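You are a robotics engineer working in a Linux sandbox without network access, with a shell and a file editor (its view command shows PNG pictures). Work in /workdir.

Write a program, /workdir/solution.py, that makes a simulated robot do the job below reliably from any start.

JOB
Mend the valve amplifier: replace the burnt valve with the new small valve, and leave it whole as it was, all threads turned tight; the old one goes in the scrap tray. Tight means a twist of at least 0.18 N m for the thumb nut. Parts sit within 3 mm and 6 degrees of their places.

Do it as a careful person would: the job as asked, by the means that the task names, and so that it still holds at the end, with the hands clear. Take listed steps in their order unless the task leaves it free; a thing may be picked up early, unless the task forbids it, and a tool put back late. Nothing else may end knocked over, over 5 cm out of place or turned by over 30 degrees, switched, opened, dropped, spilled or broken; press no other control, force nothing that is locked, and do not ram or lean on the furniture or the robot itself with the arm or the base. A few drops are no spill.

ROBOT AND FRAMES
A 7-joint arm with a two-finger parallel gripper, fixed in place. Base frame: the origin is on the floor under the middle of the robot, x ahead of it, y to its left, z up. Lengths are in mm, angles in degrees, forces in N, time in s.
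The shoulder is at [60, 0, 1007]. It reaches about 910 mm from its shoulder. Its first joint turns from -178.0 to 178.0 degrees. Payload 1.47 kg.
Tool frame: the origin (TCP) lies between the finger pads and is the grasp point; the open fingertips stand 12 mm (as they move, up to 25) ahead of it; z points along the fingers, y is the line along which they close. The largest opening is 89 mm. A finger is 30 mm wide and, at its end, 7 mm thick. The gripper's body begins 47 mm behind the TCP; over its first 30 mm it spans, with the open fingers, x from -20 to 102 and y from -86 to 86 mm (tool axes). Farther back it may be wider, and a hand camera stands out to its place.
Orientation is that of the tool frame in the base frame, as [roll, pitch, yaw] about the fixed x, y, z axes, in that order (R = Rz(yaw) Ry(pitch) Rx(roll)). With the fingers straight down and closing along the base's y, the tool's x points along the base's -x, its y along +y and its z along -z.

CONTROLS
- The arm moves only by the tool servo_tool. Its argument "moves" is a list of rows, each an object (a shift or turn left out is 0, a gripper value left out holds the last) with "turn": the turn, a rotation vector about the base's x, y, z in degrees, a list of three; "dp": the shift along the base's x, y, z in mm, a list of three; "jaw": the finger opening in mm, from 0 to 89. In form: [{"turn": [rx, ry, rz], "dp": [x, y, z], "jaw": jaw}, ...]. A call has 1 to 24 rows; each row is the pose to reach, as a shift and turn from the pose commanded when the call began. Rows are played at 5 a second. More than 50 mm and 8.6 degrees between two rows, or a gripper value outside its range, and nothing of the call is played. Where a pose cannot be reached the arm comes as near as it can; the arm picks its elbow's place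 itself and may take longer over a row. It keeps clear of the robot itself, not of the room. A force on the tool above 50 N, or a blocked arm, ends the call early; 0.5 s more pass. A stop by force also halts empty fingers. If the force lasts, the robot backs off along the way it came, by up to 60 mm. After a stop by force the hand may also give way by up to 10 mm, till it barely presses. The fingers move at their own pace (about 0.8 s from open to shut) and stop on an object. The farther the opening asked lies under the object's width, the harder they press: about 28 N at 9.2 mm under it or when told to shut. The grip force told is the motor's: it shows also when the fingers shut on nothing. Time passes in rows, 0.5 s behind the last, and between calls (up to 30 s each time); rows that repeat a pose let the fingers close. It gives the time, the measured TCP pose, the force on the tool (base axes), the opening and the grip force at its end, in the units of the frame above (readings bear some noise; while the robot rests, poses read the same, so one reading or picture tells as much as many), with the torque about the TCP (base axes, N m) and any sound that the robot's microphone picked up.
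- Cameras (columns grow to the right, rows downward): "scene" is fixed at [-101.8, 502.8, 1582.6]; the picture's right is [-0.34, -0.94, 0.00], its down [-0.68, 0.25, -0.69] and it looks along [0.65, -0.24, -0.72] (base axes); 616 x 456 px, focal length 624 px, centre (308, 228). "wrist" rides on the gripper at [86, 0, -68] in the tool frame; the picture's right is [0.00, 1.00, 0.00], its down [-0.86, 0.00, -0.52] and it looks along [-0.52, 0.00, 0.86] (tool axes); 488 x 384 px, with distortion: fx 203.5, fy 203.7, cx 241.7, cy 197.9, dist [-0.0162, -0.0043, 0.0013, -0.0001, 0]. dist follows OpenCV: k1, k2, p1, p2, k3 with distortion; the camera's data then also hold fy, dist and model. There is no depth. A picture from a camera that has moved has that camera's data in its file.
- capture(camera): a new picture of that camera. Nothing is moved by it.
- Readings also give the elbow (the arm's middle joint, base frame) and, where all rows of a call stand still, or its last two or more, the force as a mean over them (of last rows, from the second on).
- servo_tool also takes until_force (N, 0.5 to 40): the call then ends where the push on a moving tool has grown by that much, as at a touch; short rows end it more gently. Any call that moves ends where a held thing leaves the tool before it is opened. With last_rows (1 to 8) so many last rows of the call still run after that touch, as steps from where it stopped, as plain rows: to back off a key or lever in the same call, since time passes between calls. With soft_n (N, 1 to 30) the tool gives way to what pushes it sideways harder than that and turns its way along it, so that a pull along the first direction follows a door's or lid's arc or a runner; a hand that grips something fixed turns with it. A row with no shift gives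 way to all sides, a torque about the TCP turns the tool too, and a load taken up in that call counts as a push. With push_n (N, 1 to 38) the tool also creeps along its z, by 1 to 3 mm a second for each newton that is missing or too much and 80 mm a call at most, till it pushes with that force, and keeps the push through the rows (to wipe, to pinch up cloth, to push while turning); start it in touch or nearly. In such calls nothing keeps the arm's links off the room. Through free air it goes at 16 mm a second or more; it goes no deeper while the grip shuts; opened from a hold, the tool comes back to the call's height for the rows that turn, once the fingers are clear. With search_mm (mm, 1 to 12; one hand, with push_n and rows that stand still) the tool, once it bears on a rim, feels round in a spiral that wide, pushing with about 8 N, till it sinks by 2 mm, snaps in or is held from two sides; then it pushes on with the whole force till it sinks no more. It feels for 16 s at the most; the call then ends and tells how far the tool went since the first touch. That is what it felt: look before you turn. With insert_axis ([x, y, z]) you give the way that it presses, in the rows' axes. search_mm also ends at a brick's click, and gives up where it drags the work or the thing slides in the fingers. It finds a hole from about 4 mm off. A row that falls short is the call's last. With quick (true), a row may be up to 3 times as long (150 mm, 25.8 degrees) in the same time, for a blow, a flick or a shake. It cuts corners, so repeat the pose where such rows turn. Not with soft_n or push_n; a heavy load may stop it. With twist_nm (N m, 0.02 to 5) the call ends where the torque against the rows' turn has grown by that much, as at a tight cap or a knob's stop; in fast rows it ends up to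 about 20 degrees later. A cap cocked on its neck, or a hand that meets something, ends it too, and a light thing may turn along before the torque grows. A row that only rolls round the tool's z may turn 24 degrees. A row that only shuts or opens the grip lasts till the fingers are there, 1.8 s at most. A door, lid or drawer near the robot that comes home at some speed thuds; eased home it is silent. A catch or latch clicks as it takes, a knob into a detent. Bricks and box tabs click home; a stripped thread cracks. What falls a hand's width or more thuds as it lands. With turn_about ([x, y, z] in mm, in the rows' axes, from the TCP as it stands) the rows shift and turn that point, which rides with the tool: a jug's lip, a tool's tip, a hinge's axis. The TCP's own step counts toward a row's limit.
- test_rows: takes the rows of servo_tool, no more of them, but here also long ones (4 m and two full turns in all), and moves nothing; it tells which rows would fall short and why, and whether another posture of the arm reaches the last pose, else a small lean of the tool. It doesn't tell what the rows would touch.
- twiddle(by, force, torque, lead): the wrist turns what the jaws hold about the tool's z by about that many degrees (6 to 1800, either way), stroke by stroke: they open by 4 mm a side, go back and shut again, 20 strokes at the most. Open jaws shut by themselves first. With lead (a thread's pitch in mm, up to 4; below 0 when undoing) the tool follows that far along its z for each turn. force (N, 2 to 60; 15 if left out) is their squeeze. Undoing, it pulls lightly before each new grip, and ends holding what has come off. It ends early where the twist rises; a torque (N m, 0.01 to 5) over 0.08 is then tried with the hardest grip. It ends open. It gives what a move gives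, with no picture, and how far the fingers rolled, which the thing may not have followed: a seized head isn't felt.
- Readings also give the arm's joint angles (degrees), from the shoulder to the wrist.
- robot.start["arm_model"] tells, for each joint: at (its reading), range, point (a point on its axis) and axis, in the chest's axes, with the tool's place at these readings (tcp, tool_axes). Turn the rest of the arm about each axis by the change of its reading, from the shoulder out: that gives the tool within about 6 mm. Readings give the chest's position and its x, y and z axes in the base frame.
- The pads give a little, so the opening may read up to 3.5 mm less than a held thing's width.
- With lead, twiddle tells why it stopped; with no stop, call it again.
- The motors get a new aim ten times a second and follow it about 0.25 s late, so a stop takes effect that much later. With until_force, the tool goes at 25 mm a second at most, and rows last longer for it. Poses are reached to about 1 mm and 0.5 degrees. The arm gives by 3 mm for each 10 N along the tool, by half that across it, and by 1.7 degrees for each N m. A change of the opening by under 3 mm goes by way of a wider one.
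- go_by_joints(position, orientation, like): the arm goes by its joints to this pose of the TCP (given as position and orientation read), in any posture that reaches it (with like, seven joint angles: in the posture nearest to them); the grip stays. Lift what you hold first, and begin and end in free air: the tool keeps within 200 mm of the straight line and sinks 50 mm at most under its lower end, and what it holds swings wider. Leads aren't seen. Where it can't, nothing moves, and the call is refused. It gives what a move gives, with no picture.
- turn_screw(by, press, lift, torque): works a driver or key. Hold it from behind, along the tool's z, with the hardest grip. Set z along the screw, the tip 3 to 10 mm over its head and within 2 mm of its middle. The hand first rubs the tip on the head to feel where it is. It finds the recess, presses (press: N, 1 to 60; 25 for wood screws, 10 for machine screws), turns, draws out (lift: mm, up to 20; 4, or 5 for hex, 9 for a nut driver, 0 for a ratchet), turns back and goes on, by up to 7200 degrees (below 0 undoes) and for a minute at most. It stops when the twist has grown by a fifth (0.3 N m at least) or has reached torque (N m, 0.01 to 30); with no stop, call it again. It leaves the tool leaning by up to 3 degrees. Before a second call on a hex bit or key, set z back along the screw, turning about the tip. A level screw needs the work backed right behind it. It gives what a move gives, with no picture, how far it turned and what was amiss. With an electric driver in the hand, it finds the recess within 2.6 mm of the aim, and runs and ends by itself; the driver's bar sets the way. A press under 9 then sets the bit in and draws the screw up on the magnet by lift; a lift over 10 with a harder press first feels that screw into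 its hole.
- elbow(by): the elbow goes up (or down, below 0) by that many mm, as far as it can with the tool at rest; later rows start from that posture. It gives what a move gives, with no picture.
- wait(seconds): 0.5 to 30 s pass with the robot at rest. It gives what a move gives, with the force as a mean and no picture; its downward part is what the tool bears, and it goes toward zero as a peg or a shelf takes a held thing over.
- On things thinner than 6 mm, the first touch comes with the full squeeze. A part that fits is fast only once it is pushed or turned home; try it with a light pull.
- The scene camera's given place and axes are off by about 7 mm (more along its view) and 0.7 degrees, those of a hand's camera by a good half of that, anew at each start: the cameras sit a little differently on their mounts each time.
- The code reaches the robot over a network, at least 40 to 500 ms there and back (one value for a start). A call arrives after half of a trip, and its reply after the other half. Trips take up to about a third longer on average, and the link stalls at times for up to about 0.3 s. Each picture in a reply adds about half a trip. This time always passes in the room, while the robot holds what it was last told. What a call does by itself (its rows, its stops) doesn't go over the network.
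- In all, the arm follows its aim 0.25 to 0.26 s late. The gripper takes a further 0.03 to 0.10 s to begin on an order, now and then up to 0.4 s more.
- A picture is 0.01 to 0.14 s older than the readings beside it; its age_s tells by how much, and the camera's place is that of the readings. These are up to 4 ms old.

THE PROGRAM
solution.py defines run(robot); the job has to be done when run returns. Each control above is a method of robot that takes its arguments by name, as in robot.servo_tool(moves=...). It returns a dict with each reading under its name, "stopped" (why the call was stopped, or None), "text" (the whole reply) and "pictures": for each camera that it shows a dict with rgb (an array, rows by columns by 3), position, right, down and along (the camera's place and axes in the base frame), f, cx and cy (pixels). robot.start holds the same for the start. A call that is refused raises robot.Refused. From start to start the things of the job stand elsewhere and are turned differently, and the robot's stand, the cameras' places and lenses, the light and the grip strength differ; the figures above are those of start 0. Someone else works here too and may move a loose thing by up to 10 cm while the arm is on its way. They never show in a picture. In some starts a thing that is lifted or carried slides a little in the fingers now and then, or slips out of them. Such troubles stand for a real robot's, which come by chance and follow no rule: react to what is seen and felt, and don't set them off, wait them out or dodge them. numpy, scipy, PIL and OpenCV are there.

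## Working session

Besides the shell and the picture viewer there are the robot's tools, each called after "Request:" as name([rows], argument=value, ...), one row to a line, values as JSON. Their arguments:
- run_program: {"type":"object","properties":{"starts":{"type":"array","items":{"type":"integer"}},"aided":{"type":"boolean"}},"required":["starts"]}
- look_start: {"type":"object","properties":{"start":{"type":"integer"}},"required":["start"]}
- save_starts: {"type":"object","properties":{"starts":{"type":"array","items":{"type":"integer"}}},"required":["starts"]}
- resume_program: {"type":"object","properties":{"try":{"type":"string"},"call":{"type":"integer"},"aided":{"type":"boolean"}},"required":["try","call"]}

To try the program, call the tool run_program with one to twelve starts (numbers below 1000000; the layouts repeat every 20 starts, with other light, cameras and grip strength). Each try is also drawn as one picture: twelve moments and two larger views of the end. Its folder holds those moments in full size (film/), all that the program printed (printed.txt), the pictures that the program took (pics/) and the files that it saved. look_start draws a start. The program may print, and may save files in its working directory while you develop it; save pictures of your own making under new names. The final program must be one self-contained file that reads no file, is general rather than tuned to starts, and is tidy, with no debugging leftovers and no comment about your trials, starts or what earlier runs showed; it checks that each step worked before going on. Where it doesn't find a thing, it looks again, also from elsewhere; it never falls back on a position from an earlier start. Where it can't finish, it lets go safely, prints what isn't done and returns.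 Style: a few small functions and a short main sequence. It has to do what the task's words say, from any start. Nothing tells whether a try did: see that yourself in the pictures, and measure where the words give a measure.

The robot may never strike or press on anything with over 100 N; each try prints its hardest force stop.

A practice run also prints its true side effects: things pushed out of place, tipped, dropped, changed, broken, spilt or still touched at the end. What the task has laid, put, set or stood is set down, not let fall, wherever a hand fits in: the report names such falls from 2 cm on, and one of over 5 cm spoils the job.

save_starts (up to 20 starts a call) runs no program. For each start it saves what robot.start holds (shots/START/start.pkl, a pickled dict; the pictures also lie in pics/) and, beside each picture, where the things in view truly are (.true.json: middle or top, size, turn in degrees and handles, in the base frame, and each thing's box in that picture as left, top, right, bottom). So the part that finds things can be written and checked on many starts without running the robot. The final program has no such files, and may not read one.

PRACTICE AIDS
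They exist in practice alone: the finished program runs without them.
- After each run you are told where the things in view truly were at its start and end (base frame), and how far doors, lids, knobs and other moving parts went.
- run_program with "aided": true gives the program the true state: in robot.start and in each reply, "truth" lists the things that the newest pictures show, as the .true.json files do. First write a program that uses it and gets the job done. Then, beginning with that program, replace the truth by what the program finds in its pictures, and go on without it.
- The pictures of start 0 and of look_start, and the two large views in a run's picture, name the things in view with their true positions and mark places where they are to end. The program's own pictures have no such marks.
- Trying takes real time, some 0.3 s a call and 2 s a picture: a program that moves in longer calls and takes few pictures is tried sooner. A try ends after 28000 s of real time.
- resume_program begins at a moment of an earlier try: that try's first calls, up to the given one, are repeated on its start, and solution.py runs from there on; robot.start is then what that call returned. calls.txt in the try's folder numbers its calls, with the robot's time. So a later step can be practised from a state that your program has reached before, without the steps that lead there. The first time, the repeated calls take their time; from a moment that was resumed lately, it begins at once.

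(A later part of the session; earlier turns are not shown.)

```bash
cd /workdir && cat src/f_room.py src/g_arm.py
```

```text
# ---------------------------------------------------------------- room for the hand

BODY = np.vstack([skin(HAND[:1] + FITTINGS), skin(HAND[1:], 18)])
LEAFLET_LEAN = math.radians(28)
WRIST_RANGE, TURNING_LEAN = 130, 55


def within_reach(pose, spare=6):
    flange = pose.outward(-269 * UP) - at(SHOULDER, 1007)
    along = flange @ pose.axes[:, 2]
    return math.hypot(along, np.linalg.norm(flange - along * pose.axes[:, 2]) - 76) < 649 - spare


def wrist_of(pose):
    """Where the wrist is with the elbow up, and whether its joints keep off their ends and off the straight line."""
    flange = wrist = pose.outward(-269 * UP)
    for _ in range(3):
        span = np.clip(np.linalg.norm(wrist - at(SHOULDER, 1007)), 60, 648)
        dip = math.acos((351 ** 2 + span ** 2 - 298 ** 2) / (702 * span)) - math.atan2(wrist[2] - 1007, apart(wrist))
        forearm = hand_pose(wrist, bearing_of(wrist), 74 - math.degrees(dip)).axes
        bend = pose.axes.T @ forearm[:, 2] * (1, 1, 0)
        wrist = flange - 76 * pose.axes @ bend / (np.linalg.norm(bend) + 1e-6)
    last, bend, first = Rotation.from_matrix(pose.axes.T @ forearm).as_euler('ZYZ', degrees=True)
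    return wrist, abs(first) < 110 and bend > 15 and abs(last) < 155


class Room:
    """What the hand has to keep clear of: solids, low clutter on the mat and the leaning leaflet."""

    def __init__(self, mat, clutter, solids, leaflet_foot):
        self.mat, self.solids, self.leaflet_foot = mat, solids, leaflet_foot
        self.spacing = CELL * (ndimage.distance_transform_edt(~clutter) - ndimage.distance_transform_edt(clutter))

    def gap(self, points):
        """Each point's distance from the nearest obstacle."""
        on_mat, height = self.mat.inward(points), points[..., 2] - TABLE
        gap = math.sin(LEAFLET_LEAN) * height - math.cos(LEAFLET_LEAN) * (on_mat[..., 1] - self.leaflet_foot)
        aside = read_pixels(self.spacing, (on_mat[..., :2] - MAT_GRID[0, 0, :2]) / CELL)
        above = height - CLUTTER_HEIGHT
        gap = np.minimum(gap, np.where(above > 0, np.hypot(np.maximum(aside, 0), above), aside))
        for pose, boxes in self.solids:
            own = pose.inward(points)
            for box in boxes:
                out = np.maximum(box[0::2] - own, own - box[1::2])
                gap = np.minimum(gap, np.linalg.norm(np.maximum(out, 0), axis=-1) + np.minimum(out.max(-1), 0))
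        return gap

    def top(self, points, margin=0):
        """The height of the table or the highest solid within margin of each point."""
        top = TABLE
        for pose, boxes in self.solids:
            x, y, _ = np.moveaxis(pose.inward(points), -1, 0)
            for x0, x1, y0, y1, _, z in boxes:
                top = np.maximum(top, z * ((x0 - margin < x) & (x < x1 + margin) & (y0 - margin < y) & (y < y1 + margin)))
        return top

    def lacking(self, points, margin=20):
        """How far the points have to rise to pass over everything by a margin."""
        leaflet = (self.mat.inward(points)[:, 1] - self.leaflet_foot) / math.tan(LEAFLET_LEAN)
        ground = np.maximum(self.top(points, margin), TABLE + np.clip(leaflet, CLUTTER_HEIGHT, 270))
        return np.max(ground + margin - points[:, 2])

    def clearance(self, pose, opening):
        """The open hand's least distance from anything at a pose."""
        wrist, supple = wrist_of(pose)
        if not (supple and within_reach(pose)) or abs(pose.roll) > WRIST_RANGE + 1:
            return -math.inf
        hand = pose.outward(np.vstack([BODY, skin(finger_boxes(opening))]))
        return min(self.gap(hand).min(), self.gap(wrist[None])[0] - 70)

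    def parking(self, kind, attitude, near):
        """Free spots on the mat for a part in this attitude, the best first."""
        points = self.mat.outward(grid(np.arange(-480, 301, 20), np.arange(-290, -30, 20), TABLE + 10)).reshape(-1, 3)
        points = points[(apart(points) > 350) & (apart(points) < 640)]
        length, width, _ = np.abs(attitude) @ kind.half
        options = []
        for roll in range(-120, 121, 20):
            headings = [bearing_of(point) + roll for point in points]
            along = np.array([at(unit(heading), 0) for heading in headings])
            spine = points[:, None] + along[:, None] * np.linspace(-1, 1, 5)[:, None] * (length - width)
            inside = self.mat.inward(spine)[..., 1].min(1) + MAT_DEPTH
            score = np.minimum(np.minimum(self.gap(spine).min(1), inside) - 1.3 * width, 70)
            options += zip(score - 0.06 * apart(points, near) - 0.03 * abs(roll), points, headings)
        options.sort(key=lambda option: -option[0])
        return (kind.resting(at(point, TABLE), heading, attitude) for score, point, heading in options if score > -15)


# ---------------------------------------------------------------- ways to hold a part

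class Grasp:
    """A way to hold a part: the hand's pose, and the attitude, seen along its heading, to set it down in."""

    def __init__(self, kind, spot, pose, attitude, slack=20):
        self.kind, self.spot, self.pose, self.attitude = kind, spot, pose, attitude
        self.hold = pose.inverse() @ spot
        self.width = 2 * kind.half[np.abs(self.hold.axes[1]).argmax()]
        self.opening = min(self.width + slack, 89)
        self.upright = turns_left(attitude) == 0 and self.hold.axes[2, 2] < -0.99

    def pose_for(self, spot):
        """The hand's pose that brings the part to a spot."""
        return spot @ self.hold.inverse()


def finger_corner(lean):
    """The lowest corner of a leaning finger, from the TCP, with x along the heading."""
    return hand_pose(np.zeros(3), 0, lean).outward([-15 * np.sign(lean), 0, 25])


def standing_grips(kind):
    """(cost, TCP from the part's middle, lean) for a part that stands."""
    for lean, lift in itertools.product((0, 15, 30, 45), (0, 10)[:1 + (kind is not NUT)]):
        height = max(kind.grip + lift - lean / 3, 2 - finger_corner(lean)[2])
        yield lean + 30 * (lean > 0) + lift, (height - kind.half[2]) * UP, lean


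def fallen_grips(kind, attitude):
    """The same for a fallen part, with the TCP outside its nearer face."""
    half = np.abs(attitude) @ kind.half
    for lean, along, lift in itertools.product((TURNING_LEAN, 30, 0, -25), (0,) if attitude[2, 2] else (-7, 6), (0, 3)):
        x, _, z = (along, 0, lift - min(half[2] - 2, 12)) - finger_corner(lean)
        point = (min(x, -half[0] - 3), 0, z) if half[0] < half[2] else (x, 0, max(z, half[2] + 3))
        yield abs(lean) / 5 + 3 * lift + along / 2, point, lean


def grasps(kind, spot):
    """Ways to hold a part at a spot, with their costs. Leaning far, the hand can give it a quarter turn."""
    directions = np.vstack([np.eye(3), -np.eye(3)])
    up = directions[(directions @ spot.axes[2]).argmax()]
    for ahead in directions:
        attitude = np.array([ahead, np.cross(up, ahead), up])
        if not 0 < np.abs(attitude[1]) @ kind.half < 40 or (kind.profile and attitude[1, 2]):
            continue
        for cost, point, lean in fallen_grips(kind, attitude) if turns_left(attitude) else standing_grips(kind):
            tool = Pose(np.zeros(3), attitude.T) @ hand_pose(point, 0, lean)
            after = min([attitude, LYING @ attitude][:1 + (lean == TURNING_LEAN)], key=turns_left)
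            body = tool.outward(BODY)
            lowest = min(kind.resting(np.zeros(3), 0, axes).outward(body)[:, 2].min() for axes in (attitude, after))
            if lowest > 10 and not (np.abs(body) < kind.half + 4).all(1).any():
                for slack in (20, 8):
                    yield cost + 60 * turns_left(after) - slack / 2, Grasp(kind, spot, spot @ tool, after, slack)


def choose_grasp(room, kind, spot, missed=()):
    """The best way to hold a part, shunning the headings at which it was missed; None if there is no room."""
    yaws = range(0, 90, 15) if kind.profile and turns_left(spot.axes) != 1 else [0]
    best, choice = -math.inf, None
    for cost, grasp in (option for yaw in yaws for option in grasps(kind, spot @ Pose(np.zeros(3), turn(yaw * UP)))):
        cost += abs(grasp.pose.roll) / 30 + 20 * sum(abs(wrap(grasp.pose.heading - miss)) < 30 for miss in missed)
        if 20 - cost > best:
            gap = room.clearance(grasp.pose, grasp.opening)
            score = min(gap, 20) - 15 * max(6 - gap, 0) - cost
            if gap > -6 and score > best:
                best, choice = score, grasp
    return choice


def choose_parking(room, grasp, near):
    """A free spot for a held part, from which it can be taken on toward standing; else the one it came from."""
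    kind, turns = grasp.kind, turns_left(grasp.attitude)
    for spot in room.parking(kind, grasp.attitude, near):
        pose = grasp.pose_for(spot)
        if within_reach(pose, 25) and room.clearance(pose, grasp.opening) > 10:
            if grasp.pose.leans and not all(wrist_of(on_way.raised(50))[1] for on_way in path(grasp.pose, pose)[::10]):
                continue
            onward = (choose_grasp(room, kind, Pose(spot.position, turn(yaw * UP) @ spot.axes)) for yaw in (-10, 10))
            if all(way and (turns_left(way.attitude) < turns or way.upright) for way in onward):
                return spot
    return grasp.spot


# ---------------------------------------------------------------- moving the arm

TRAVEL, OPEN = 975.0, 89.0
STILL = np.zeros(3)


def reaching(pose):
    """The pose, tilted outward and then drawn in as far as the arm needs to reach it."""
    outward = at(unit(bearing_of(pose.position)), 0)
    for step in range(400):
        tilt, inward = min(step / 2, 30), max(step - 60, 0) * 2
        reached = Pose(pose.position - inward * outward, turn(tilt * np.cross(outward, UP)) @ pose.axes)
        if within_reach(reached):
            break
    return reached


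def lookout(bearing):
    return hand_pose(at(polar(bearing, 480), 1140), bearing, 20)


def upright(pose):
    """The station at which a leaning hand is upright; none for another."""
    return [hand_pose(pose.position, pose.heading)] if pose.leans else []


def path(start, end):
    """Poses from one to another, round the robot and within the range of its wrist."""
    tilts = [turn_between(np.eye(3), hand_pose(STILL, pose.heading).axes.T @ pose.axes) for pose in (start, end)]
    nearest, poses = min(340, apart(start.position), apart(end.position)), []
    for share in np.linspace(0, 1, 121):
        position = start.position + share * (end.position - start.position)
        position[:2] = polar(bearing_of(position), max(apart(position), nearest))
        heading = bearing_of(position) + start.roll + share * (end.roll - start.roll)
        poses.append(hand_pose(position, heading) @ Pose(STILL, turn(tilts[0] + share * (tilts[1] - tilts[0]))))
    return poses


def paced(poses, step):
    """Of the poses along a path, one for each row, eased at both ends."""
    poses = [reaching(pose) for pose in poses]
    costs = [max(np.linalg.norm(b.position - a.position) / step, np.linalg.norm(turn_between(a.axes, b.axes)) / 6.5)
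             for a, b in zip(poses, poses[1:])]
    run = np.concatenate([[0], np.cumsum(costs)])
    speeds = [0.5] + [1] * max(math.ceil(run[-1] - 1), 0) + [0.5]
    marks = run[-1] * np.cumsum(speeds) / sum(speeds)
    return [poses[k] for k in np.abs(run - marks[:-1, None]).argmin(1)] + poses[-1:]


class Arm:
    """The arm, its gripper and its camera. Guarded moves tell whether their guard ended them."""

    def __init__(self, robot):
        self.robot, self.reply = robot, robot.start
        self.jaw, self.mount = OPEN, np.zeros(6)
        self.load = self.grasp = None

    @property
    def pose(self):
        return Pose(self.reply['position'], Rotation.from_euler('xyz', self.reply['orientation'], degrees=True).as_matrix())

    @property
    def push(self):
        """The upward force on the tool."""
        return self.reply.get('mean force', self.reply['wrist_force'])[2]

    @property
    def width(self):
        return self.reply['gripper_width']

    def play(self, rows, **guard):
        """Run rows of (shift, turn) and make sure that the load is still held."""
        moves = [{'dp': shift.tolist(), 'turn': roll.tolist(), 'jaw': float(self.jaw)} for shift, roll in rows]
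        self.reply = self.robot.servo_tool(moves=moves, **guard)
        if self.load and self.width < self.grasp.width - 6:
            part, self.load = self.load, None
            part.fitted, part.lost_at = False, self.pose.position
            raise Trouble(f'the {part.name} slipped out of the fingers')
        if 'out of reach' in self.reply['text'] or (self.reply['stopped'] and not guard):
            raise Trouble(f'the arm fell short: {self.reply["stopped"] or "out of reach"}')
        return bool(self.reply['stopped'])

    def follow(self, poses, **guard):
        for first in range(0, len(poses), 24):
            here = self.pose
            rows = [(pose.position - here.position, turn_between(here.axes, pose.axes)) for pose in poses[first:first + 24]]
            if self.play(rows, **guard):
                return True
        return False

    def glide(self, *stations, step=35, **guard):
        legs = zip((self.pose, *stations), stations)
        return self.follow([pose for leg in legs for pose in paced(path(*leg), step)], **guard)

    def travel(self, pose, opening=OPEN):
        """Bring the empty hand up, across and down, first putting the arm right if its elbow has strayed."""
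        if self.pose.z < TRAVEL - 5:
            self.glide(self.pose.at_height(TRAVEL))
        self.jaw = opening
        if abs(self.reply['joint angles'][2]) > 50 or abs(self.reply['joint angles'][4]) > 130:
            self.glide(*upright(self.pose), lookout(bearing_of(self.pose.position)))
            self.swing(lookout(bearing_of(self.pose.position)))
        above = pose.at_height(max(pose.z, TRAVEL))
        self.glide(*upright(self.pose), *upright(above), *[above] * int(pose.z < TRAVEL - 5), pose)

    def swing(self, pose):
        """Go to a pose by the joints, with the elbow up."""
        angles = Rotation.from_matrix(pose.axes).as_euler('xyz', degrees=True)
        self.reply = self.robot.go_by_joints(position=pose.position.tolist(), orientation=angles.tolist(),
                                             like=[bearing_of(pose.position), 10, 0, 80, 0, 80, -pose.roll])

    def settle(self, pose):
        """In free air, correct the pose until it reads as it should."""
        pose = reaching(pose)
        for _ in range(2):
            miss, twist = pose.position - self.pose.position, turn_between(self.pose.axes, pose.axes)
            if np.linalg.norm(miss[:2]) < 0.7 and abs(miss[2]) < 1.2 and np.linalg.norm(twist) < 0.6:
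                break
            self.play([(miss * (1 - 0.4 / max(np.linalg.norm(miss), 0.4)), twist)])

    def lift(self, by, step, rest=0, **guard):
        """Move straight up or down from the last aim, then rest for some rows."""
        heights = np.linspace(0, by, math.ceil(abs(by) / step) + 1)[1:].tolist() + [by] * rest
        return self.play([(height * UP, STILL) for height in heights], **guard)

    def rest(self, rows=3, **guard):
        return self.play([(STILL, STILL)] * rows, **guard)

    def roll(self, angle, lead=0.0, **guard):
        """Turn about the vertical, rising by lead for each turn."""
        angles = np.linspace(0, angle, math.ceil(abs(angle) / 23.9) + 1)[1:]
        return self.play([(lead * a / 360 * UP, a * UP) for a in angles], **guard)

    def set_jaw(self, opening):
        self.jaw = opening
        self.rest(2)

    def grip(self, part, grasp):
        self.set_jaw(grasp.width - 11)
        if not -4.5 < self.width - grasp.width < 2.5:
            self.set_jaw(grasp.opening)
            raise Trouble(f'the {part.name} is not between the fingers')
        self.load, self.grasp = part, grasp

    def release(self):
        self.load = None
        self.set_jaw(self.grasp.opening)

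    def look(self):
        return View(self.robot.capture(camera='wrist')['pictures']['wrist'], self.pose, self.width, self.mount)

    def look_from(self, pose):
        self.travel(pose)
        return self.look()
```

```bash
cd /workdir && cat src/h_bench.py src/i_hands.py
```

```text
# ---------------------------------------------------------------- looking over the bench

class Part:
    """A part, where its foot sits on the amplifier, the force that seats it and what is known of where it is."""

    def __init__(self, name, kind, seat, force, fitted=True):
        self.name, self.kind, self.seat, self.force, self.fitted = name, kind, seat, force, fitted
        self.spot = self.lost_at = None
        self.missed = []


class Bench:
    """The arm, and what it has seen of the amplifier, the mat, the tray and the parts."""

    def __init__(self, robot):
        self.arm = Arm(robot)
        self.amp = self.mat = self.tray = None
        self.clutter, self.bumps = np.zeros(MAT_GRID.shape[:2], bool), []
        self.nuts = [Part('thumb nut', NUT, at(stud, CAGE_TOP), 7) for stud in STUDS]
        self.cage = Part('cage', CAGE, at(CAGE_MIDDLE, DECK), 7)
        self.can = Part('shield can', CAN, at(SOCKET, DECK), 9)
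        self.old = Part('burnt valve', VALVE, at(SOCKET, DECK + 5), 13)
        self.new = Part('new valve', VALVE, at(SOCKET, DECK + 5), 13, fitted=False)
        self.parts = [*self.nuts, self.cage, self.can, self.old, self.new]

    def home(self, part):
        return self.amp @ part.kind.resting(part.seat, 0)

    def known(self, but=None):
        """The kinds and spots of the parts that are not held or lost."""
        spots = [(part.kind, self.home(part) if part.fitted else part.spot) for part in self.parts if part is not but]
        return [(kind, spot) for kind, spot in spots if spot]

    def solids(self, but=None):
        return [(self.amp, [CHASSIS] + FIXTURES)] + [kind.solid(spot) for kind, spot in self.known(but)] + self.bumps

    def room(self, but=None):
        """The obstacles but for one part; the leaflet's foot can only lie behind that part."""
        behind = self.mat.inward(but.spot.position)[1] + 25 if but and but.spot else -math.inf
        return Room(self.mat, self.clutter, self.solids(but), max(behind, -8))


def overview(bench, bearing):
    """A picture of the bench from high up."""
    arm = bench.arm
    (arm.travel if bench.amp else arm.swing)(lookout(bearing))
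    return arm.look()


def find_amp(bench, bearing):
    """Scan round from a bearing until the amplifier is seen straight ahead; give that picture."""
    caged = bench.cage.fitted
    for aim in bearing + np.array([0, 30, -30, 60, -60, 100, -100, 140, -140]):
        for _ in range(3 * (abs(aim) < 170)):
            view = overview(bench, aim)
            amp, score = search_amp(view, polar(aim, 520), 300, caged, None if caged else bench.amp.heading)
            note('find_amp', aim, score)
            if score < 0.3:
                break
            if score > 0.55 and abs(bearing_of(amp.position) - aim) < 10:
                bench.amp = amp
                return view
            aim = bearing_of(amp.position)
    raise Trouble('the amplifier is not to be seen')


def survey(bench):
    """Find the amplifier, calibrate the hand's camera on it and find the mat and the tray."""
    arm, scene = bench.arm, bench.arm.robot.start['pictures']['scene']
    eye, along = np.array(scene['position']), np.array(scene['along'])
    views = [find_amp(bench, bearing_of(eye + along * (DECK - eye[2]) / along[2]))]
    middle = bench.home(bench.cage).position
    for height, roll in ((1060, 0), (TRAVEL, -80), (TRAVEL, 0), (TRAVEL, 80)):
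        views.append(arm.look_from(hand_pose(at(middle, height), bearing_of(middle) + roll)))
    bench.amp, arm.mount = calibrate(views, bench.amp)
    bench.mat = find_mat(views, bench.amp)
    bench.tray = find_tray(views[0], bench.mat)


def check_amp(bench):
    """Measure the amplifier's pose anew, with the camera over its front edge."""
    for _ in range(3):
        view = bench.arm.look_from(bench.amp @ hand_pose((0, -118, TRAVEL), 90, 20))
        amp, quality = fit_amp(view, bench.amp, bench.cage.fitted)
        note('amp', amp.position - bench.amp.position, amp.heading - bench.amp.heading, quality)
        if quality > 0.75:
            bench.amp = amp
            return
        find_amp(bench, bearing_of(bench.amp.position))
    raise Trouble('the amplifier is not seen well enough')


def check_tray(bench):
    """Measure the tray's pose from above, and look for it afar if it is not there."""
    for aside in (0, -25, 25, -50, 50):
        if bench.tray:
            bench.tray = find_tray(bench.arm.look_from(over(bench.tray.position, TRAVEL)), bench.mat)
            if bench.tray:
                return
        bench.tray = find_tray(overview(bench, bearing_of(bench.amp.position) + aside), bench.mat)
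    raise Trouble('the scrap tray is not to be seen')


def over(point, height, roll=0, lean=0):
    """A pose to look from, over a point or as near to it as the arm comes with ease."""
    bearing = bearing_of(point)
    return hand_pose(at(polar(bearing, np.clip(apart(point), 280, 740)), height), bearing + roll, lean)


def sweep(bench):
    """Pictures all along the mat; they renew the map of its clutter."""
    views = [bench.arm.look_from(over(bench.mat.outward((x, -90, 0)), 1000, 0, 12)) for x in (200, 20, -160, -340)]
    bench.clutter = find_clutter(views, bench.mat, bench.solids())
    return views


def views_around(bench, point):
    """Slanting pictures of a point from four sides."""
    room, views = bench.room(), []
    for roll in (-125, -45, 45, 125):
        heading = bearing_of(point) + roll
        points = [point[:2] + distance * unit(heading) for distance in (115, 60, 0)]
        poses = [over(p, 1000, wrap(heading - bearing_of(p))) for p in points]
        free = [pose for pose in poses if room.gap(reaching(pose).outward(BODY)).min() > 40]
        views.append(bench.arm.look_from((free or poses[-1:])[0]))
    return views


def close_views(bench, point):
    """Pictures of a point from close above, from two sides."""
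    room = bench.room()
    for rolls in ((0, -70), (0, 70), (50, 110), (-50, -110), (-100, 100)):
        poses = [over(point, max(925, point[2] + 100), roll) for roll in rolls]
        if all(room.gap(reaching(pose).outward(BODY)).min() > 15 for pose in poses):
            break
    return [bench.arm.look_from(pose) for pose in poses]


def side_views(bench, spot):
    """Pictures across a round part from both sides, from as low as there is room."""
    room, views = bench.room(), []
    along = heading_of(spot.axes[:, 2]) if turns_left(spot.axes) == 1 else bearing_of(spot.position)
    for side in (90, -90):
        poses = [hand_pose(spot.position + height * UP, along + side) for height in (90, 115, 140, 165)]
        views += [bench.arm.look_from(pose) for pose in [p for p in poses if room.clearance(p, OPEN) > 12][:1]]
    return views


def inspect_round(bench, kind, near, expected):
    """Look closely for a round part near a point; give its spot, or None."""
    room, attitudes = bench.room(), [(0, STANDING), *((heading, LYING) for heading in range(0, 360, 15))]
    attitudes += [(0, HEAD_DOWN)] * (kind is not VALVE)
    for _ in range(2):
        point = at(near, room.top(at(near, 0)))
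        views = close_views(bench, point)
        spot, match = fit_round(views, kind, [kind.resting(point, *attitude) for attitude in attitudes], 24, expected)
        note('inspect', point, spot.position, spot.axes[:, 2], match)
        near = spot.position
        if match < 0.28 or room.top(near) > spot.z:
            return None
        if apart(point, near) < 15:
            break
    views += side_views(bench, spot)
    point = at(near, point[2])
    spot, match = fit_round(views, kind, [kind.resting(point, *attitude) for attitude in attitudes], 6, expected)
    note('closer', spot.position, spot.axes[:, 2], match, len(views))
    warmth = np.mean([view.sample(view.warm / (view.grey + 15), spot.position + 6 * CIRCLE) for view in views])
    if match < 0.3 or (kind is NUT and warmth < 0.15):
        return None
    if kind is VALVE and turns_left(spot.axes):
        spot, _ = fit_round(views, kind, [dome_first(views, spot)], 8, expected)
    return spot


def inspect_cage(bench, near):
    """Look for the cage from all round a point, then from before its label; give its spot, or None."""
    views = []
    for _ in range(3):
        views += views_around(bench, near)
        spot, quality = find_cage(views, near, bench.solids())
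        note('cage', near, spot.position, spot.heading, spot.axes[2], quality)
        if quality < 0.5:
            return None
        if apart(near, spot.outward(2 * LABEL)) < 50:
            return spot if quality > 0.7 else None
        near = spot.outward(2 * LABEL)
    return None


def promising(bench, kind, views, near, count):
    """The points, on the mat or on what stands there, where the views most suggest a round part."""
    plane = bench.mat.outward(MAT_GRID)
    plane[..., 2] = bench.room().top(plane) + 10
    score = standing_out(views, plane, bench.solids(), kind is NUT) * (apart(plane) < 830)
    for _, spot in bench.known():
        score *= apart(plane, spot.position) > 28
    return peaks(score if near is None else score / (1 + (apart(plane, near) / 200) ** 2), plane, count)


def places_to_look(bench, kind, near):
    """Where a part was last, then round about there, then all over the mat."""
    if near is not None:
        yield near
    if kind is CAGE:
        yield from sorted(bench.mat.outward([(x, -160, 0) for x in (-360, -180, 0, 180)]), key=lambda p: apart(p, near))
        return
    if near is not None:
        yield from promising(bench, kind, views_around(bench, near), near, 3)
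    yield from promising(bench, kind, sweep(bench), near, 6)


def locate(bench, part):
    """Make sure of where a loose part is."""
    expected = part.spot.axes[:, 2] if part.spot else STILL
    if part.spot:
        part.spot, part.lost_at = None, part.spot.position
    for point in places_to_look(bench, part.kind, part.lost_at):
        part.spot = inspect_cage(bench, point) if part.kind is CAGE else inspect_round(bench, part.kind, point, expected)
        if part.spot:
            part.lost_at = None
            return
    raise Trouble(f'the {part.name} is not to be found')


def hold_by_label(arm, hold):
    """How the upright cage sits between the fingers, or None if its label is not about where it should be."""
    views = [arm.look()]
    guesses = [arm.pose @ Pose(drop * UP) @ hold for drop in range(-9, 22, 3)]
    spot, quality = fit_label(views, max(guesses, key=lambda spot: label_contrast(views, spot)), IN_HAND)
    seen = arm.pose.inverse() @ spot
    note('hold', seen.position, turn_between(hold.axes, seen.axes), quality)
    pitch = turn_between(hold.axes, seen.axes) * (0, 1, 0)
    return Pose(seen.position * (1, 0, 1), turn(pitch) @ hold.axes) if quality > 0.6 else None


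# ---------------------------------------------------------------- taking and setting down

STROKE, PITCH, TIGHT = 238.0, 1.0, 0.2


def home_heading(bench, part, turning):
    """The hand's heading at a part's home: along the amplifier, or for a nut at the start of a stroke."""
    bearing = bearing_of(bench.home(part).position)
    if part.kind is NUT:
        return bearing - turning * STROKE / 2
    return min(bench.amp.heading, bench.amp.heading + 180, key=lambda heading: abs(wrap(heading - bearing)))


def home_grasp(bench, part):
    heading, home = home_heading(bench, part, 1), bench.home(part)
    spot = home if part.kind is CAGE else Pose(home.position, turn(heading * UP))
    pose = hand_pose(spot.raised(part.kind.grip - part.kind.half[2]).position, heading)
    return Grasp(part.kind, spot, pose, turn(-heading * UP) @ spot.axes)


def close_on(arm, part, grasp):
    """Bring the open fingers down round a part and shut them on it."""
    part.missed.append(grasp.pose.heading)
    arm.travel(grasp.pose.at_height(TRAVEL), grasp.opening)
    if not arm.glide(grasp.pose.raised(40), grasp.pose, step=10, until_force=6):
        arm.settle(grasp.pose)
    if arm.pose.z > grasp.pose.z + 4:
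        raise Trouble(f'the fingers met something over the {part.name}')
    if part.kind is CAGE and grasp.upright and not hold_by_label(arm, grasp.hold):
        raise Trouble('the cage is not where it was seen')
    arm.grip(part, grasp)
    part.spot, part.lost_at, part.missed = None, None, []


def plan_grasp(bench, part):
    """Look afresh at where a part is, and choose how to hold it."""
    if part.fitted:
        check_amp(bench)
        return home_grasp(bench, part)
    locate(bench, part)
    grasp = choose_grasp(bench.room(part), part.kind, part.spot, part.missed)
    if not grasp:
        raise Trouble(f'there is no room for the fingers round the {part.name}')
    return grasp


def take(arm, part, grasp):
    """Get a part into the fingers, free to be lifted."""
    note('grasp', part.name, grasp.pose.position, grasp.pose.roll, grasp.pose.axes[2, 2], grasp.opening, grasp.upright)
    close_on(arm, part, grasp)
    if part.fitted and part.kind is NUT:
        unscrew(arm, part)
    part.fitted = False


def upright_grasp(bench, part):
    """A way to hold a part so that it hangs upright; until there is one, it is taken, turned and set down again."""
    for _ in range(5):
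        grasp = plan_grasp(bench, part)
        if grasp.upright:
            return grasp
        take(bench.arm, part, grasp)
        park(bench)
    raise Trouble(f'the {part.name} does not stay upright')


def held_spot(arm):
    """Where the held part is; the cage's label shows how far it has slid."""
    if arm.load.kind is CAGE and arm.grasp.upright:
        arm.grasp.hold = hold_by_label(arm, arm.grasp.hold) or arm.grasp.hold
    return arm.pose @ arm.grasp.hold


def carry(bench, target):
    """Draw the held part up and bring it over a pose, no higher than the things on the way call for."""
    arm, part, room = bench.arm, bench.arm.load, bench.room()
    if arm.lift(18, 2, until_force=1.7 * part.force):
        part.fitted = True
        raise Trouble(f'the {part.name} does not come up')
    points = np.vstack([BODY, skin(finger_boxes(arm.width)), arm.grasp.hold.outward(skin([part.kind.box]))])
    poses = path(arm.pose, target)
    needed = np.array([pose.z + room.lacking(pose.outward(points)) for pose in poses])
    needed[0] = max(needed[0], arm.pose.z)
    way = np.cumsum([0] + [apart(a.position, b.position) + abs(a.roll - b.roll) for a, b in zip(poses, poses[1:])])
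    heights = (needed - np.abs(way - way[:, None])).max(1)
    if arm.glide(arm.pose.at_height(heights[0]), step=10, until_force=10):
        raise Trouble(f'the {part.name} catches on something')
    arm.follow(paced([pose.at_height(height) for pose, height in zip(poses, heights)], 20))


def lower(bench, spot, force):
    """Bring the held part down on a spot until it bears; tell how far from the spot it came to rest."""
    arm = bench.arm
    carry(bench, arm.grasp.pose_for(spot))
    held_spot(arm)
    above = arm.grasp.pose_for(spot).raised(24)
    if not arm.glide(above.at_height(arm.pose.z), above, step=10, until_force=4):
        arm.settle(above)
        if not arm.lift(-35, 1.5, until_force=force):
            raise Trouble(f'nothing took the weight of the {arm.load.name}')
    miss = held_spot(arm).position - spot.position
    note('down', arm.load.name, miss)
    return miss


def let_go(arm):
    """Ease off the push, open the fingers and rise clear."""
    arm.rest()
    arm.lift(np.clip(0.4 * (arm.push - 1), 0.1, 8), 4)
    arm.release()
    arm.glide(arm.pose.raised(40), step=12)


def set_down(bench, spot):
    part = bench.arm.load
    if lower(bench, spot, 2.5)[2] > 14:
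        bench.bumps.append(part.kind.solid(spot))
        raise Trouble(f'something is in the way of the {part.name}')
    part.spot = spot
    let_go(bench.arm)


def park(bench):
    """Set the held part down on the mat."""
    spot = choose_parking(bench.room(), bench.arm.grasp, bench.arm.pose.position)
    note('park', spot.position, bench.mat.inward(spot.position)[:2], spot.axes[2])
    set_down(bench, spot)


def press_home(bench, part, height=0):
    """Put a part on its seat, or that high over it, feeling for the way in if it stops short."""
    arm = bench.arm
    check_amp(bench)
    take(arm, part, upright_grasp(bench, part))
    spot = bench.home(part).raised(height)
    if part.kind is not CAGE:
        spot.axes = turn(home_heading(bench, part, -1) * UP) @ arm.grasp.attitude
    miss = lower(bench, spot, part.force)
    if miss[2] > 2.5:
        arm.rest(push_n=part.force, search_mm=4)
        miss = held_spot(arm).position - spot.position
        note('searched', miss)
    if abs(miss[2]) > 3 or np.linalg.norm(miss[:2]) > 5:
        raise Trouble(f'the {part.name} does not go home')


# ---------------------------------------------------------------- turning the thumb nuts

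def holds_fast(arm):
    """Whether a light pull meets resistance; if so, it is let off again."""
    before = arm.pose.z
    arm.lift(4, 4, rest=2)
    note('pull', arm.push, arm.pose.z - before)
    fast = arm.push < -3.3 or arm.pose.z - before < 1.5
    if fast:
        arm.lift(-4, 4)
    return fast


def regrip(arm, pose):
    """Let go of the nut, turn back to a pose's heading and grip it again."""
    nut = arm.load
    arm.release()
    arm.roll(pose.roll - arm.pose.roll)
    arm.settle(pose.at_height(max(arm.pose.z, pose.z)))
    arm.grip(nut, arm.grasp)


def unscrew(arm, nut):
    for _ in range(14):
        arm.roll(STROKE, PITCH)
        if not holds_fast(arm):
            return
        regrip(arm, arm.grasp.pose)
    raise Trouble(f'the {nut.name} does not come off')


def run_down(arm, start):
    """Turn the nut down its stud until it meets the cage."""
    turned = 0.0
    for _ in range(14):
        regrip(arm, start)
        stopped = arm.roll(-STROKE, PITCH, twist_nm=0.12)
        turned += start.roll - arm.pose.roll
        note('stroke', stopped, turned, arm.pose.position)
        if stopped and turned > 1450:
            return
    raise Trouble('the thumb nut does not run down')


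def tighten(arm, start):
    """With the hardest grip, turn on in small steps until the twist has stayed above what counts as tight."""
    for _ in range(3):
        regrip(arm, start)
        arm.set_jaw(0)
        twists = np.zeros(0)
        while len(twists) < 14:
            arm.roll(-5)
            twists = np.append(twists, arm.reply['ft_torque'][2])
            note('twist', twists)
            if np.sum(twists > TIGHT) >= 4 or twists[-1] > 1.7 * TIGHT:
                return
    raise Trouble('the thumb nut does not get tight')


# ---------------------------------------------------------------- the steps of the job

def make_ready(bench, valve):
    """Look over the bench and have the new valve standing within easy reach."""
    if not bench.mat:
        survey(bench)
    upright_grasp(bench, valve)


def take_off(bench, part):
    take(bench.arm, part, plan_grasp(bench, part))
    park(bench)


def in_tray(bench, part):
    check_tray(bench)
    return part.spot and np.all(np.abs(bench.tray.inward(part.spot.position)[:2]) < (50, 40))


def scrap(bench, valve):
    """Pull the burnt valve and set it in the tray."""
    if not valve.fitted:
        locate(bench, valve)
    if in_tray(bench, valve):
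        return
    take(bench.arm, valve, upright_grasp(bench, valve))
    room, grasp, floor = bench.room(), bench.arm.grasp, at(bench.tray.position, TABLE + 4)
    spots = [VALVE.resting(floor, bearing_of(floor) + roll, grasp.attitude) for roll in (0, -45, 45, -90, 90)]
    set_down(bench, max(spots, key=lambda spot: min(room.gap(grasp.pose_for(spot).outward(BODY)).min(), 15)))
    if not in_tray(bench, valve):
        raise Trouble('the burnt valve is not in the tray')


def fit(bench, part):
    press_home(bench, part)
    part.fitted = True
    let_go(bench.arm)


def screw_on(bench, nut):
    arm = bench.arm
    press_home(bench, nut, 6)
    start = hand_pose(bench.amp.outward(nut.seat + (NUT.grip + 1) * UP), home_heading(bench, nut, -1))
    arm.roll(-STROKE, PITCH, twist_nm=0.12)
    nut.fitted = holds_fast(arm)
    if not nut.fitted:
        raise Trouble('the thumb nut has not taken the thread')
    run_down(arm, start)
    tighten(arm, start)
    let_go(arm)


def free_hand(bench):
    """Leave a fitted part where it is, set a loose one down, and rise."""
    arm = bench.arm
    if arm.load and arm.load.fitted:
        arm.release()
    if arm.load:
        park(bench)
    arm.glide(arm.pose.at_height(max(arm.pose.z, TRAVEL)), step=15)


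def reconsider(bench, part):
    """A part lost over its home is felt for there first, and looked for if that fails."""
    if part.lost_at is not None:
        part.fitted = not part.fitted and apart(part.lost_at, bench.home(part).position) < 20


def attempt(bench, step, part):
    """Do a step, beginning it anew after trouble; tell whether it was done."""
    for tries in range(8):
        try:
            if tries:
                free_hand(bench)
                reconsider(bench, part)
            step(bench, part)
            return True
        except (Trouble, bench.arm.robot.Refused) as trouble:
            note('TROUBLE', trouble)
            print(f'Trouble: {trouble}.')
    return False


def run(robot):
    bench = Bench(robot)
    steps = [(make_ready, bench.new),
             *[(take_off, part) for part in (*bench.nuts, bench.cage, bench.can)],
             (scrap, bench.old),
             *[(fit, part) for part in (bench.new, bench.can, bench.cage)],
             *[(screw_on, nut) for nut in bench.nuts]]
    while steps and attempt(bench, *steps[0]):
        steps.pop(0)
    attempt(bench, lambda *_: free_hand(bench), bench.new)
    left = ', '.join(f'{step.__name__.replace("_", " ")} the {part.name}' for step, part in steps)
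    print(f'Not done: {left}.' if steps else 'Done.')
```

```bash
cd /workdir && cat src/c_amp.py src/d_mat.py src/e_parts.py
```

```text
# ---------------------------------------------------------------- finding the amplifier

ON_TABLE = np.array([30, 30, 0, 0, 0, 30])


def amp_boxes(caged):
    """What may stand on the chassis and hide it."""
    nuts = [(x - 13, x + 13, y - 13, y + 13, DECK, 892) for x, y in STUDS]
    return FIXTURES + ([(-90, 90, -53, -3, DECK, CAGE_TOP), *nuts] if caged else [(-54, -26, -42, -14, DECK, 865)])


def deck_guesses(view, near, span):
    """The poses within span of near where a bright rectangle the size of the deck is best outlined."""
    bright = np.clip(view.grey / np.percentile(view.grey, 45) - 1.3, 0, 1)
    half = int(math.hypot(*DECK_SIZE) / 2 + 12) // 3
    steps = 3.0 * np.arange(-half - span // 3, half + span // 3 + 1)
    plane = grid(near[0] + steps, near[1] + steps, DECK)
    flat = (view.sample(bright, plane) * view.shows(plane)).astype(np.float32)
    patch = grid(*[3.0 * np.arange(-half, half + 1)] * 2, 0)
    headings, scores = np.arange(0, 180, 3), []
    for heading in headings:
        out = (np.abs(patch @ turn(heading * UP))[..., :2] - np.array(DECK_SIZE) / 2).max(-1)
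        inner, outer = (out > -8) & (out < -1), (out > 1) & (out < 8)
        model = inner / inner.sum() - outer / outer.sum()
        scores.append(cv2.matchTemplate(flat, model.astype(np.float32), cv2.TM_CCORR))
    scores = np.array(scores)
    for _ in range(10):
        k, row, col = np.unravel_index(scores.argmax(), scores.shape)
        yield from (level_pose(plane[row + half, col + half], headings[k] + flip) for flip in (0, 180))
        scores[np.arange(k - 3, k + 4) % len(headings), max(row - 4, 0):row + 5, max(col - 4, 0):col + 5] = -1


def amp_sight(view, amp, caged, label):
    """The edges of the deck, and if asked those of the cage's label, that this view shows."""
    points, normals = rectangle(DECK_SIZE, DECK * UP, 4)
    beyond = np.sum((amp.inward(view.eye) - points) * normals, 1)
    keep = ((beyond < 2) | (beyond > 70)) & view.shows(amp.outward(points), [(amp, amp_boxes(caged))], border=12)
    points, normals = points[keep], normals[keep]
    if label:
        more, outward = rectangle(LABEL_SIZE, at(CAGE_MIDDLE, CAGE_TOP + 1), 3)
        keep = view.shows(amp.outward(more), border=12)
        points, normals = np.vstack([points, more[keep]]), np.vstack([normals, outward[keep]])
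    return Sight(view, view.grey, points, normals)


def fit_amp(view, amp, caged, label=False):
    """The amplifier's pose near a guess, and the share of its outline that was confirmed."""
    for _ in range(2):
        sight = amp_sight(view, amp, caged, label)
        if len(sight.points) < 45 or np.count_nonzero(sight.normals[:, :2], axis=0).min() < 8:
            return amp, 0.0
        amp, quality = fit_outline([sight], amp, ON_TABLE)
        if quality < 0.4:
            break
    return amp, quality


def amp_colours(view, amp, caged):
    """How well the colours bear out a pose: a green deck and, on the cage, a bright label."""
    deck = grid(np.arange(-104, 105, 6), np.arange(-64, 65, 6), DECK).reshape(-1, 3)
    deck = amp.outward(deck[~hidden(amp.inward(view.eye), deck, amp_boxes(caged), 3)])
    green = np.log((view.rgb[..., 1] + 10) / (view.rgb[..., 0] + 10))
    share = np.mean((view.sample(green, deck) > np.median(green) + 0.08) & view.shows(deck))
    if not caged:
        return share
    rings = [amp.outward(rectangle(size, at(CAGE_MIDDLE, CAGE_TOP), 3)[0]) for size in ((32, 22), (56, 42))]
    label, top = (np.median(view.sample(view.rgb[..., 0], ring)) + 10 for ring in rings)
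    return share * np.clip(np.log(label / top) / 0.25, 0, 1)


def search_amp(view, near, span, caged, heading=None):
    """The likeliest pose of the amplifier and its score; a rough heading or the label tells front from back."""
    fits = [fit_amp(view, guess, caged, caged) for guess in deck_guesses(view, near, span)
            if heading is None or abs(wrap(guess.heading - heading)) < 80]
    fits = [(amp, quality * amp_colours(view, amp, caged)) for amp, quality in fits]
    return max(fits, key=lambda fit: fit[1], default=(None, 0.0))


def calibrate(views, amp):
    """The amplifier's pose and the camera's mount, from views at several heights and headings."""
    mount = np.zeros(6)
    for least in (0.25, 0.45):
        fits = [(view, *search_amp(view, amp.position, 21, True, amp.heading)) for view in views]
        fits = [(view, own) for view, own, quality in fits if quality > least]
        if len(fits) < 3:
            raise Trouble('the amplifier is not seen well enough')
        for slack in (3, 0.5):
            edges = [find_edges(amp_sight(view, own, True, True), own, 3) for view, own in fits]
            amp, mount, _ = solve_pose(edges, amp, ON_TABLE, slack, mount)
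            fits = [(view, amp) for view, _ in fits]
        for view in views:
            view.correct(mount)
    return amp, mount


# ---------------------------------------------------------------- the mat and what lies on it

CELL, MAT_DEPTH, CLUTTER_HEIGHT = 2.5, 322, 29
MAT_GRID = grid(np.arange(-700, 560, CELL), np.arange(-315, -4, CELL), TABLE)


def find_mat(views, amp):
    """A frame on the mat's back edge behind the amplifier: x to the right, y toward the leaflet."""
    solids, best = [(amp, [CHASSIS] + amp_boxes(True))], (-1.0, None)
    levels = [np.log(view.grey + 8) for view in views]
    for heading in bearing_of(amp.position) - 90 + np.arange(-42, 42.1):
        frame = level_pose(amp.position, heading)
        plane = frame.outward(grid(np.arange(-450, 301, 10), np.arange(40, 340, 2), TABLE))
        rise = np.zeros(len(plane) - 4)
        for view, level in zip(views, levels):
            shown, bright = view.shows(plane, solids, 4), view.sample(level, plane)
            rise += (np.clip(bright[4:] - bright[:-4], 0, 1) * shown[4:] * shown[:-4]).sum(1)
        if rise.max() > best[0]:
            best = (rise.max(), frame @ Pose((0, 44 + 2 * rise.argmax(), 0)))
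    return best[1]


def disc(size):
    return cv2.getStructuringElement(cv2.MORPH_ELLIPSE, (int(size / CELL) | 1,) * 2)


def large_things(view, plane, shown):
    """The cells where this view shows something large that is brighter or more coloured than the mat."""
    if not shown.any():
        return shown
    colour = np.log(view.sample(view.rgb, plane) + 12)
    level = colour.max(2)
    ground = cv2.morphologyEx(np.where(shown, level, 9), cv2.MORPH_OPEN, np.ones((61, 61)))
    tint = colour[..., 0] - colour[..., 2]
    odd = (level > np.maximum(ground, np.median(level[shown])) + 0.5) | (np.abs(tint - np.median(tint[shown])) > 0.3)
    odd = ndimage.binary_fill_holes(cv2.morphologyEx((odd & shown).astype(np.uint8), cv2.MORPH_CLOSE, disc(6)))
    labels, _ = ndimage.label(odd, np.ones((3, 3)))
    return odd & (np.bincount(labels.ravel())[labels] * CELL ** 2 > 1500)


def find_clutter(views, mat, solids):
    """The cells of the mat that most views of them show covered, short of its back edge."""
    plane = mat.outward(MAT_GRID + 8 * UP)
    shown = [view.shows(plane, solids) for view in views]
    covered = [large_things(view, plane, cells) for view, cells in zip(views, shown)]
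    return (np.sum(covered, 0) > 0.6 * np.sum(shown, 0)) & (MAT_GRID[..., 1] < -22)


def standing_out(views, plane, solids, brass):
    """How much each cell stands out in all views: as a small yellow thing, or by its edges."""
    total, weights = np.zeros(plane.shape[:2]), np.zeros(plane.shape[:2])
    for view in views:
        shown = view.shows(plane, solids, 6)
        if brass:
            cue = view.sample(view.golden, plane)
            cue = cue - cv2.morphologyEx(cue, cv2.MORPH_OPEN, disc(40))
        else:
            shown &= cv2.dilate(large_things(view, plane, shown).astype(np.uint8), disc(16)) == 0
            cue = np.minimum(view.sample(np.linalg.norm(view.slopes, axis=-1), plane), 0.1)
        share = ndimage.gaussian_filter(shown.astype(float), 3)
        weight = np.maximum(share - 0.3, 0) * (400 / np.linalg.norm(plane - view.eye, axis=-1)) ** 2
        total += weight * ndimage.gaussian_filter(cue * shown, 3) / np.maximum(share, 0.3)
        weights += weight
    return total / (weights + 0.3)


def peaks(score, plane, count):
    """The points with the highest scores, well apart from each other."""
    for _ in range(count):
        point = plane[np.unravel_index(score.argmax(), score.shape)]
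        score = score * (apart(plane, point) > 30)
        yield point


def find_tray(view, mat):
    """The red tray's pose, or None."""
    plane = mat.outward(grid(np.arange(-700, 700, CELL), np.arange(-380, 120, CELL), TABLE + 24))
    red, green, blue = np.moveaxis(view.sample(view.rgb, plane), -1, 0)
    mask = view.shows(plane) & (red > 1.5 * green + 15) & (green - blue < 0.22 * (red - blue))
    mask = ndimage.binary_fill_holes(cv2.morphologyEx(mask.astype(np.uint8), cv2.MORPH_CLOSE, disc(15)))
    labels, count = ndimage.label(cv2.morphologyEx(mask.astype(np.uint8), cv2.MORPH_OPEN, disc(20)))
    for label in range(1, count + 1):
        middle, size, heading = cv2.minAreaRect(plane[labels == label][:, :2].astype(np.float32))
        if 108 < max(size) < 145 and 88 < min(size) < 125:
            return level_pose(middle, heading + 90 * (size[1] > size[0]))
    return None


# ---------------------------------------------------------------- the kinds of parts

STANDING, LYING, ON_SIDE, HEAD_DOWN = np.eye(3), turn([0, 90, 0]), turn([90, 0, 0]), turn([180, 0, 0])


def turns_left(axes):
    """How many quarter turns of the hand a part with these axes is from standing."""
    return (1, 2, 2 * (axes[2, 2] < 0))[np.abs(axes[2]).argmax()]


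class Kind:
    """A kind of part. Its frame lies in its middle, with z up when it stands.

    grip is the height of the TCP over its foot. A round part has a profile of (height, radius),
    and the same for the rings that show from its foot and from its head.
    """

    def __init__(self, size, grip, profile=(), rings=((), ())):
        self.half, self.grip, self.profile, self.rings = np.array(size) / 2, grip, profile, rings
        self.box = np.outer(self.half, (-1, 1)).ravel()

    def resting(self, point, heading, attitude=STANDING):
        """The spot of a part that rests on a point."""
        return Pose(point, turn(heading * UP) @ attitude).raised(np.abs(attitude[2]) @ self.half)

    def solid(self, spot):
        corners = spot.outward(skin([self.box], 200))
        middle, (length, width), heading = cv2.minAreaRect(corners[:, :2].astype(np.float32))
        return level_pose(middle, heading), [(-length / 2, length / 2, -width / 2, width / 2, TABLE, corners[:, 2].max())]


VALVE = Kind((21, 21, 54), 46, [(7, 9), (9, 10.5), (43, 10.5), (47, 9), (50, 5.5), (51, 2)])
CAN = Kind((28, 28, 65), 54, [(0, 14), (65, 14)], ([(0, 14), (0, 12.5)], [(65, 14), (65, 4.5)]))
NUT = Kind((25.4, 25.4, 16), 27, [(0, 7), (5, 13), (16, 13)], ([(5, 12.7), (0, 2.7)], [(16, 12.7), (16, 2.7)]))
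CAGE = Kind((180, 50, 76), 62)


# ---------------------------------------------------------------- finding round parts

CIRCLE = np.array([at(unit(angle), 0) for angle in range(0, 360, 12)])


def trace(pixels, count):
    """Points spread along the hull of some pixels, and its outward normals."""
    hull = cv2.convexHull(pixels.astype(np.float32))[:, 0].astype(float)
    hull = np.vstack([hull, hull[:1]])
    run = np.concatenate([[0], np.cumsum(np.linalg.norm(np.diff(hull, axis=0), axis=1))])
    steps = np.linspace(0, run[-1], count, endpoint=False)
    pixels = np.stack([np.interp(steps, run, hull[:, k]) for k in (0, 1)], 1)
    normals = (np.roll(pixels, -1, 0) - np.roll(pixels, 1, 0))[:, ::-1] * [1, -1]
    normals /= np.linalg.norm(normals, axis=1, keepdims=True) + 1e-9
    return pixels, normals * np.sign(np.sum(normals * (pixels - pixels.mean(0))))


def outline(view, kind, spot):
    """Pixels and normals along a round part's silhouette and along the rings on the end that is in view."""
    def circle(height, radius):
        return view.project(spot.outward(radius * CIRCLE + (height - kind.half[2]) * UP))

    eye = spot.inward(view.eye)
    loops = [trace(np.vstack([circle(*ring) for ring in kind.profile]), 40)]
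    if abs(eye[2]) > 0.5 * np.linalg.norm(eye):
        loops += [trace(circle(*ring), int(8 + ring[1])) for ring in kind.rings[int(eye[2] > 0)]]
    return map(np.vstack, zip(*loops))


def outline_match(view, kind, spot, shifts):
    """How well the picture shows the part's outline, with calm around it, at each shift of spot."""
    pixels, normals = outline(view, kind, spot)
    pixels = pixels + (view.project(spot.position + shifts) - view.project(spot.position))[:, None]
    on, out = read_pixels(view.slopes, pixels), read_pixels(view.slopes, pixels + 3 * normals)
    across, along = np.abs((on * normals).sum(-1)), np.abs((on * normals[:, ::-1] * [1, -1]).sum(-1))
    edge, busy = np.maximum(across - 0.7 * along, 0), np.linalg.norm(out, axis=-1)
    return (edge / (edge + 0.04) - 0.6 * busy / (busy + 0.08)).mean(1)


def fit_round(views, kind, guesses, reach, expected):
    """The spot within reach of one of the guesses that matches best, and its match; an expected axis breaks ties."""
    def best(spots, reach, step):
        shifts = grid(*[np.arange(-reach, reach + step / 2, step)] * 2, 0).reshape(-1, 3)
        match = np.array([np.mean([outline_match(view, kind, spot, shifts) for view in views], 0) for spot in spots])
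        k = np.argmax(match.max(1) + [0.02 * spot.axes[:, 2] @ expected for spot in spots])
        return Pose(spots[k].position + shifts[match[k].argmax()], spots[k].axes), match[k].max()

    spot, match = best(guesses, reach, 1.5)
    for step in (0.75, 0.25):
        angles = step * np.arange(-12, 13, 4) if turns_left(spot.axes) == 1 else [0]
        spot, match = best([Pose(spot.position, turn(angle * UP) @ spot.axes) for angle in angles], 4 * step, step)
    return spot, match


def dome_first(views, spot):
    """The spot of a lying valve, headed toward the crosswise rim of its dome, away from its thin pins."""
    middle, axis = spot.position, spot.axes[:, 2]
    a, b = np.meshgrid(np.arange(-28, 28.1, 0.5), np.arange(-10, 10.1, 0.5))
    ends, lead = np.sign(a) * (np.abs(a) >= 13), 0.0
    for view in views:
        side = np.cross(view.eye - middle, axis)
        patch = middle + (a[..., None] + 2) * axis + b[..., None] * side / np.linalg.norm(side)
        level = np.log(view.sample(view.grey, patch) + 10)
        rim = np.abs(np.gradient(level, axis=1)) * ends
        pins = np.minimum(ndimage.white_tophat(level, (7, 1)), 0.2) * ends
        lead += (rim[np.abs(b) <= 3].mean() - 2.5 * pins[np.abs(b) <= 7].mean()) / np.sum((view.eye - middle) ** 2)
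    return spot if lead > 0 else spot @ Pose(4 * UP, HEAD_DOWN)


# ---------------------------------------------------------------- finding the cage by its label

LABEL, IN_HAND = 39 * UP, np.array([10, 5, 10, 1, 2, 3])
LABEL_EDGE, LABEL_INSIDE, LABEL_OUTSIDE = (rectangle(np.add(LABEL_SIZE, more), LABEL, 2) for more in (-0.3, -5, 7))


def facing(views, spot, solids=()):
    """The views that show the label of a cage at this spot."""
    rays = [spot.inward(view.eye) - LABEL for view in views]
    return [view for view, ray in zip(views, rays)
            if ray[2] > 0.2 * np.linalg.norm(ray) and view.shows(spot.outward([LABEL]), solids, 8, 20)[0]]


def label_contrast(views, spot, solids=()):
    """How much yellower the label of a cage at this spot is than what is round it, summed over the views."""
    inside, outside = spot.outward(LABEL_INSIDE[0]), spot.outward(LABEL_OUTSIDE[0])
    return sum(np.mean(view.sample(view.golden, inside)) - np.mean(view.sample(view.golden, outside)) - 0.15
               for view in facing(views, spot, solids))


def fit_label(views, spot, freedom):
    """The cage's spot near a guess, with its triangle toward y, and the share of the label's edge confirmed."""
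    spot, quality = fit_outline([Sight(view, view.warm, *LABEL_EDGE) for view in views], spot, freedom)
    apex, base = (spot.outward(grid(np.arange(-12, 13), side * np.arange(7, 12), LABEL[2])) for side in (1, -1))
    lead = sum(np.mean(view.sample(view.warm, apex) - view.sample(view.warm, base)) for view in views)
    return spot if lead > 0 else spot @ Pose(np.zeros(3), turn(180 * UP)), quality


def cage_guesses(views, near):
    """Resting spots near a point that would put the label on something yellow."""
    for attitude, level in ((STANDING, TABLE), (STANDING, DECK + 6), (ON_SIDE, TABLE), (LYING, TABLE)):
        height = CAGE.resting(level * UP, 0, attitude).outward(LABEL)[2]
        plane = grid(*[middle + np.arange(-180, 180, CELL) for middle in near[:2]], height)
        for view in views:
            yellow = ndimage.gaussian_filter(view.sample(view.golden, plane) * view.shows(plane), 4)
            for point, heading in itertools.product(peaks(yellow, plane, 4), range(0, 360, 20)):
                yield Pose(point, turn(heading * UP) @ attitude) @ Pose(-LABEL)


def find_cage(views, near, solids):
    """The likeliest spot of the cage near a point, and the share of the label's edge confirmed."""
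    fits = []
    for guess in sorted(cage_guesses(views, near), key=lambda spot: -label_contrast(views, spot, solids))[:6]:
        upward = np.abs(guess.axes[2]) > 0.5
        freedom = np.concatenate([np.where(upward, 1, 20), np.where(upward, 20, 1)])
        fits.append(fit_label(facing(views, guess, solids), guess, freedom))
    return max(fits, key=lambda fit: fit[1] * label_contrast(views, fit[0], solids))
```

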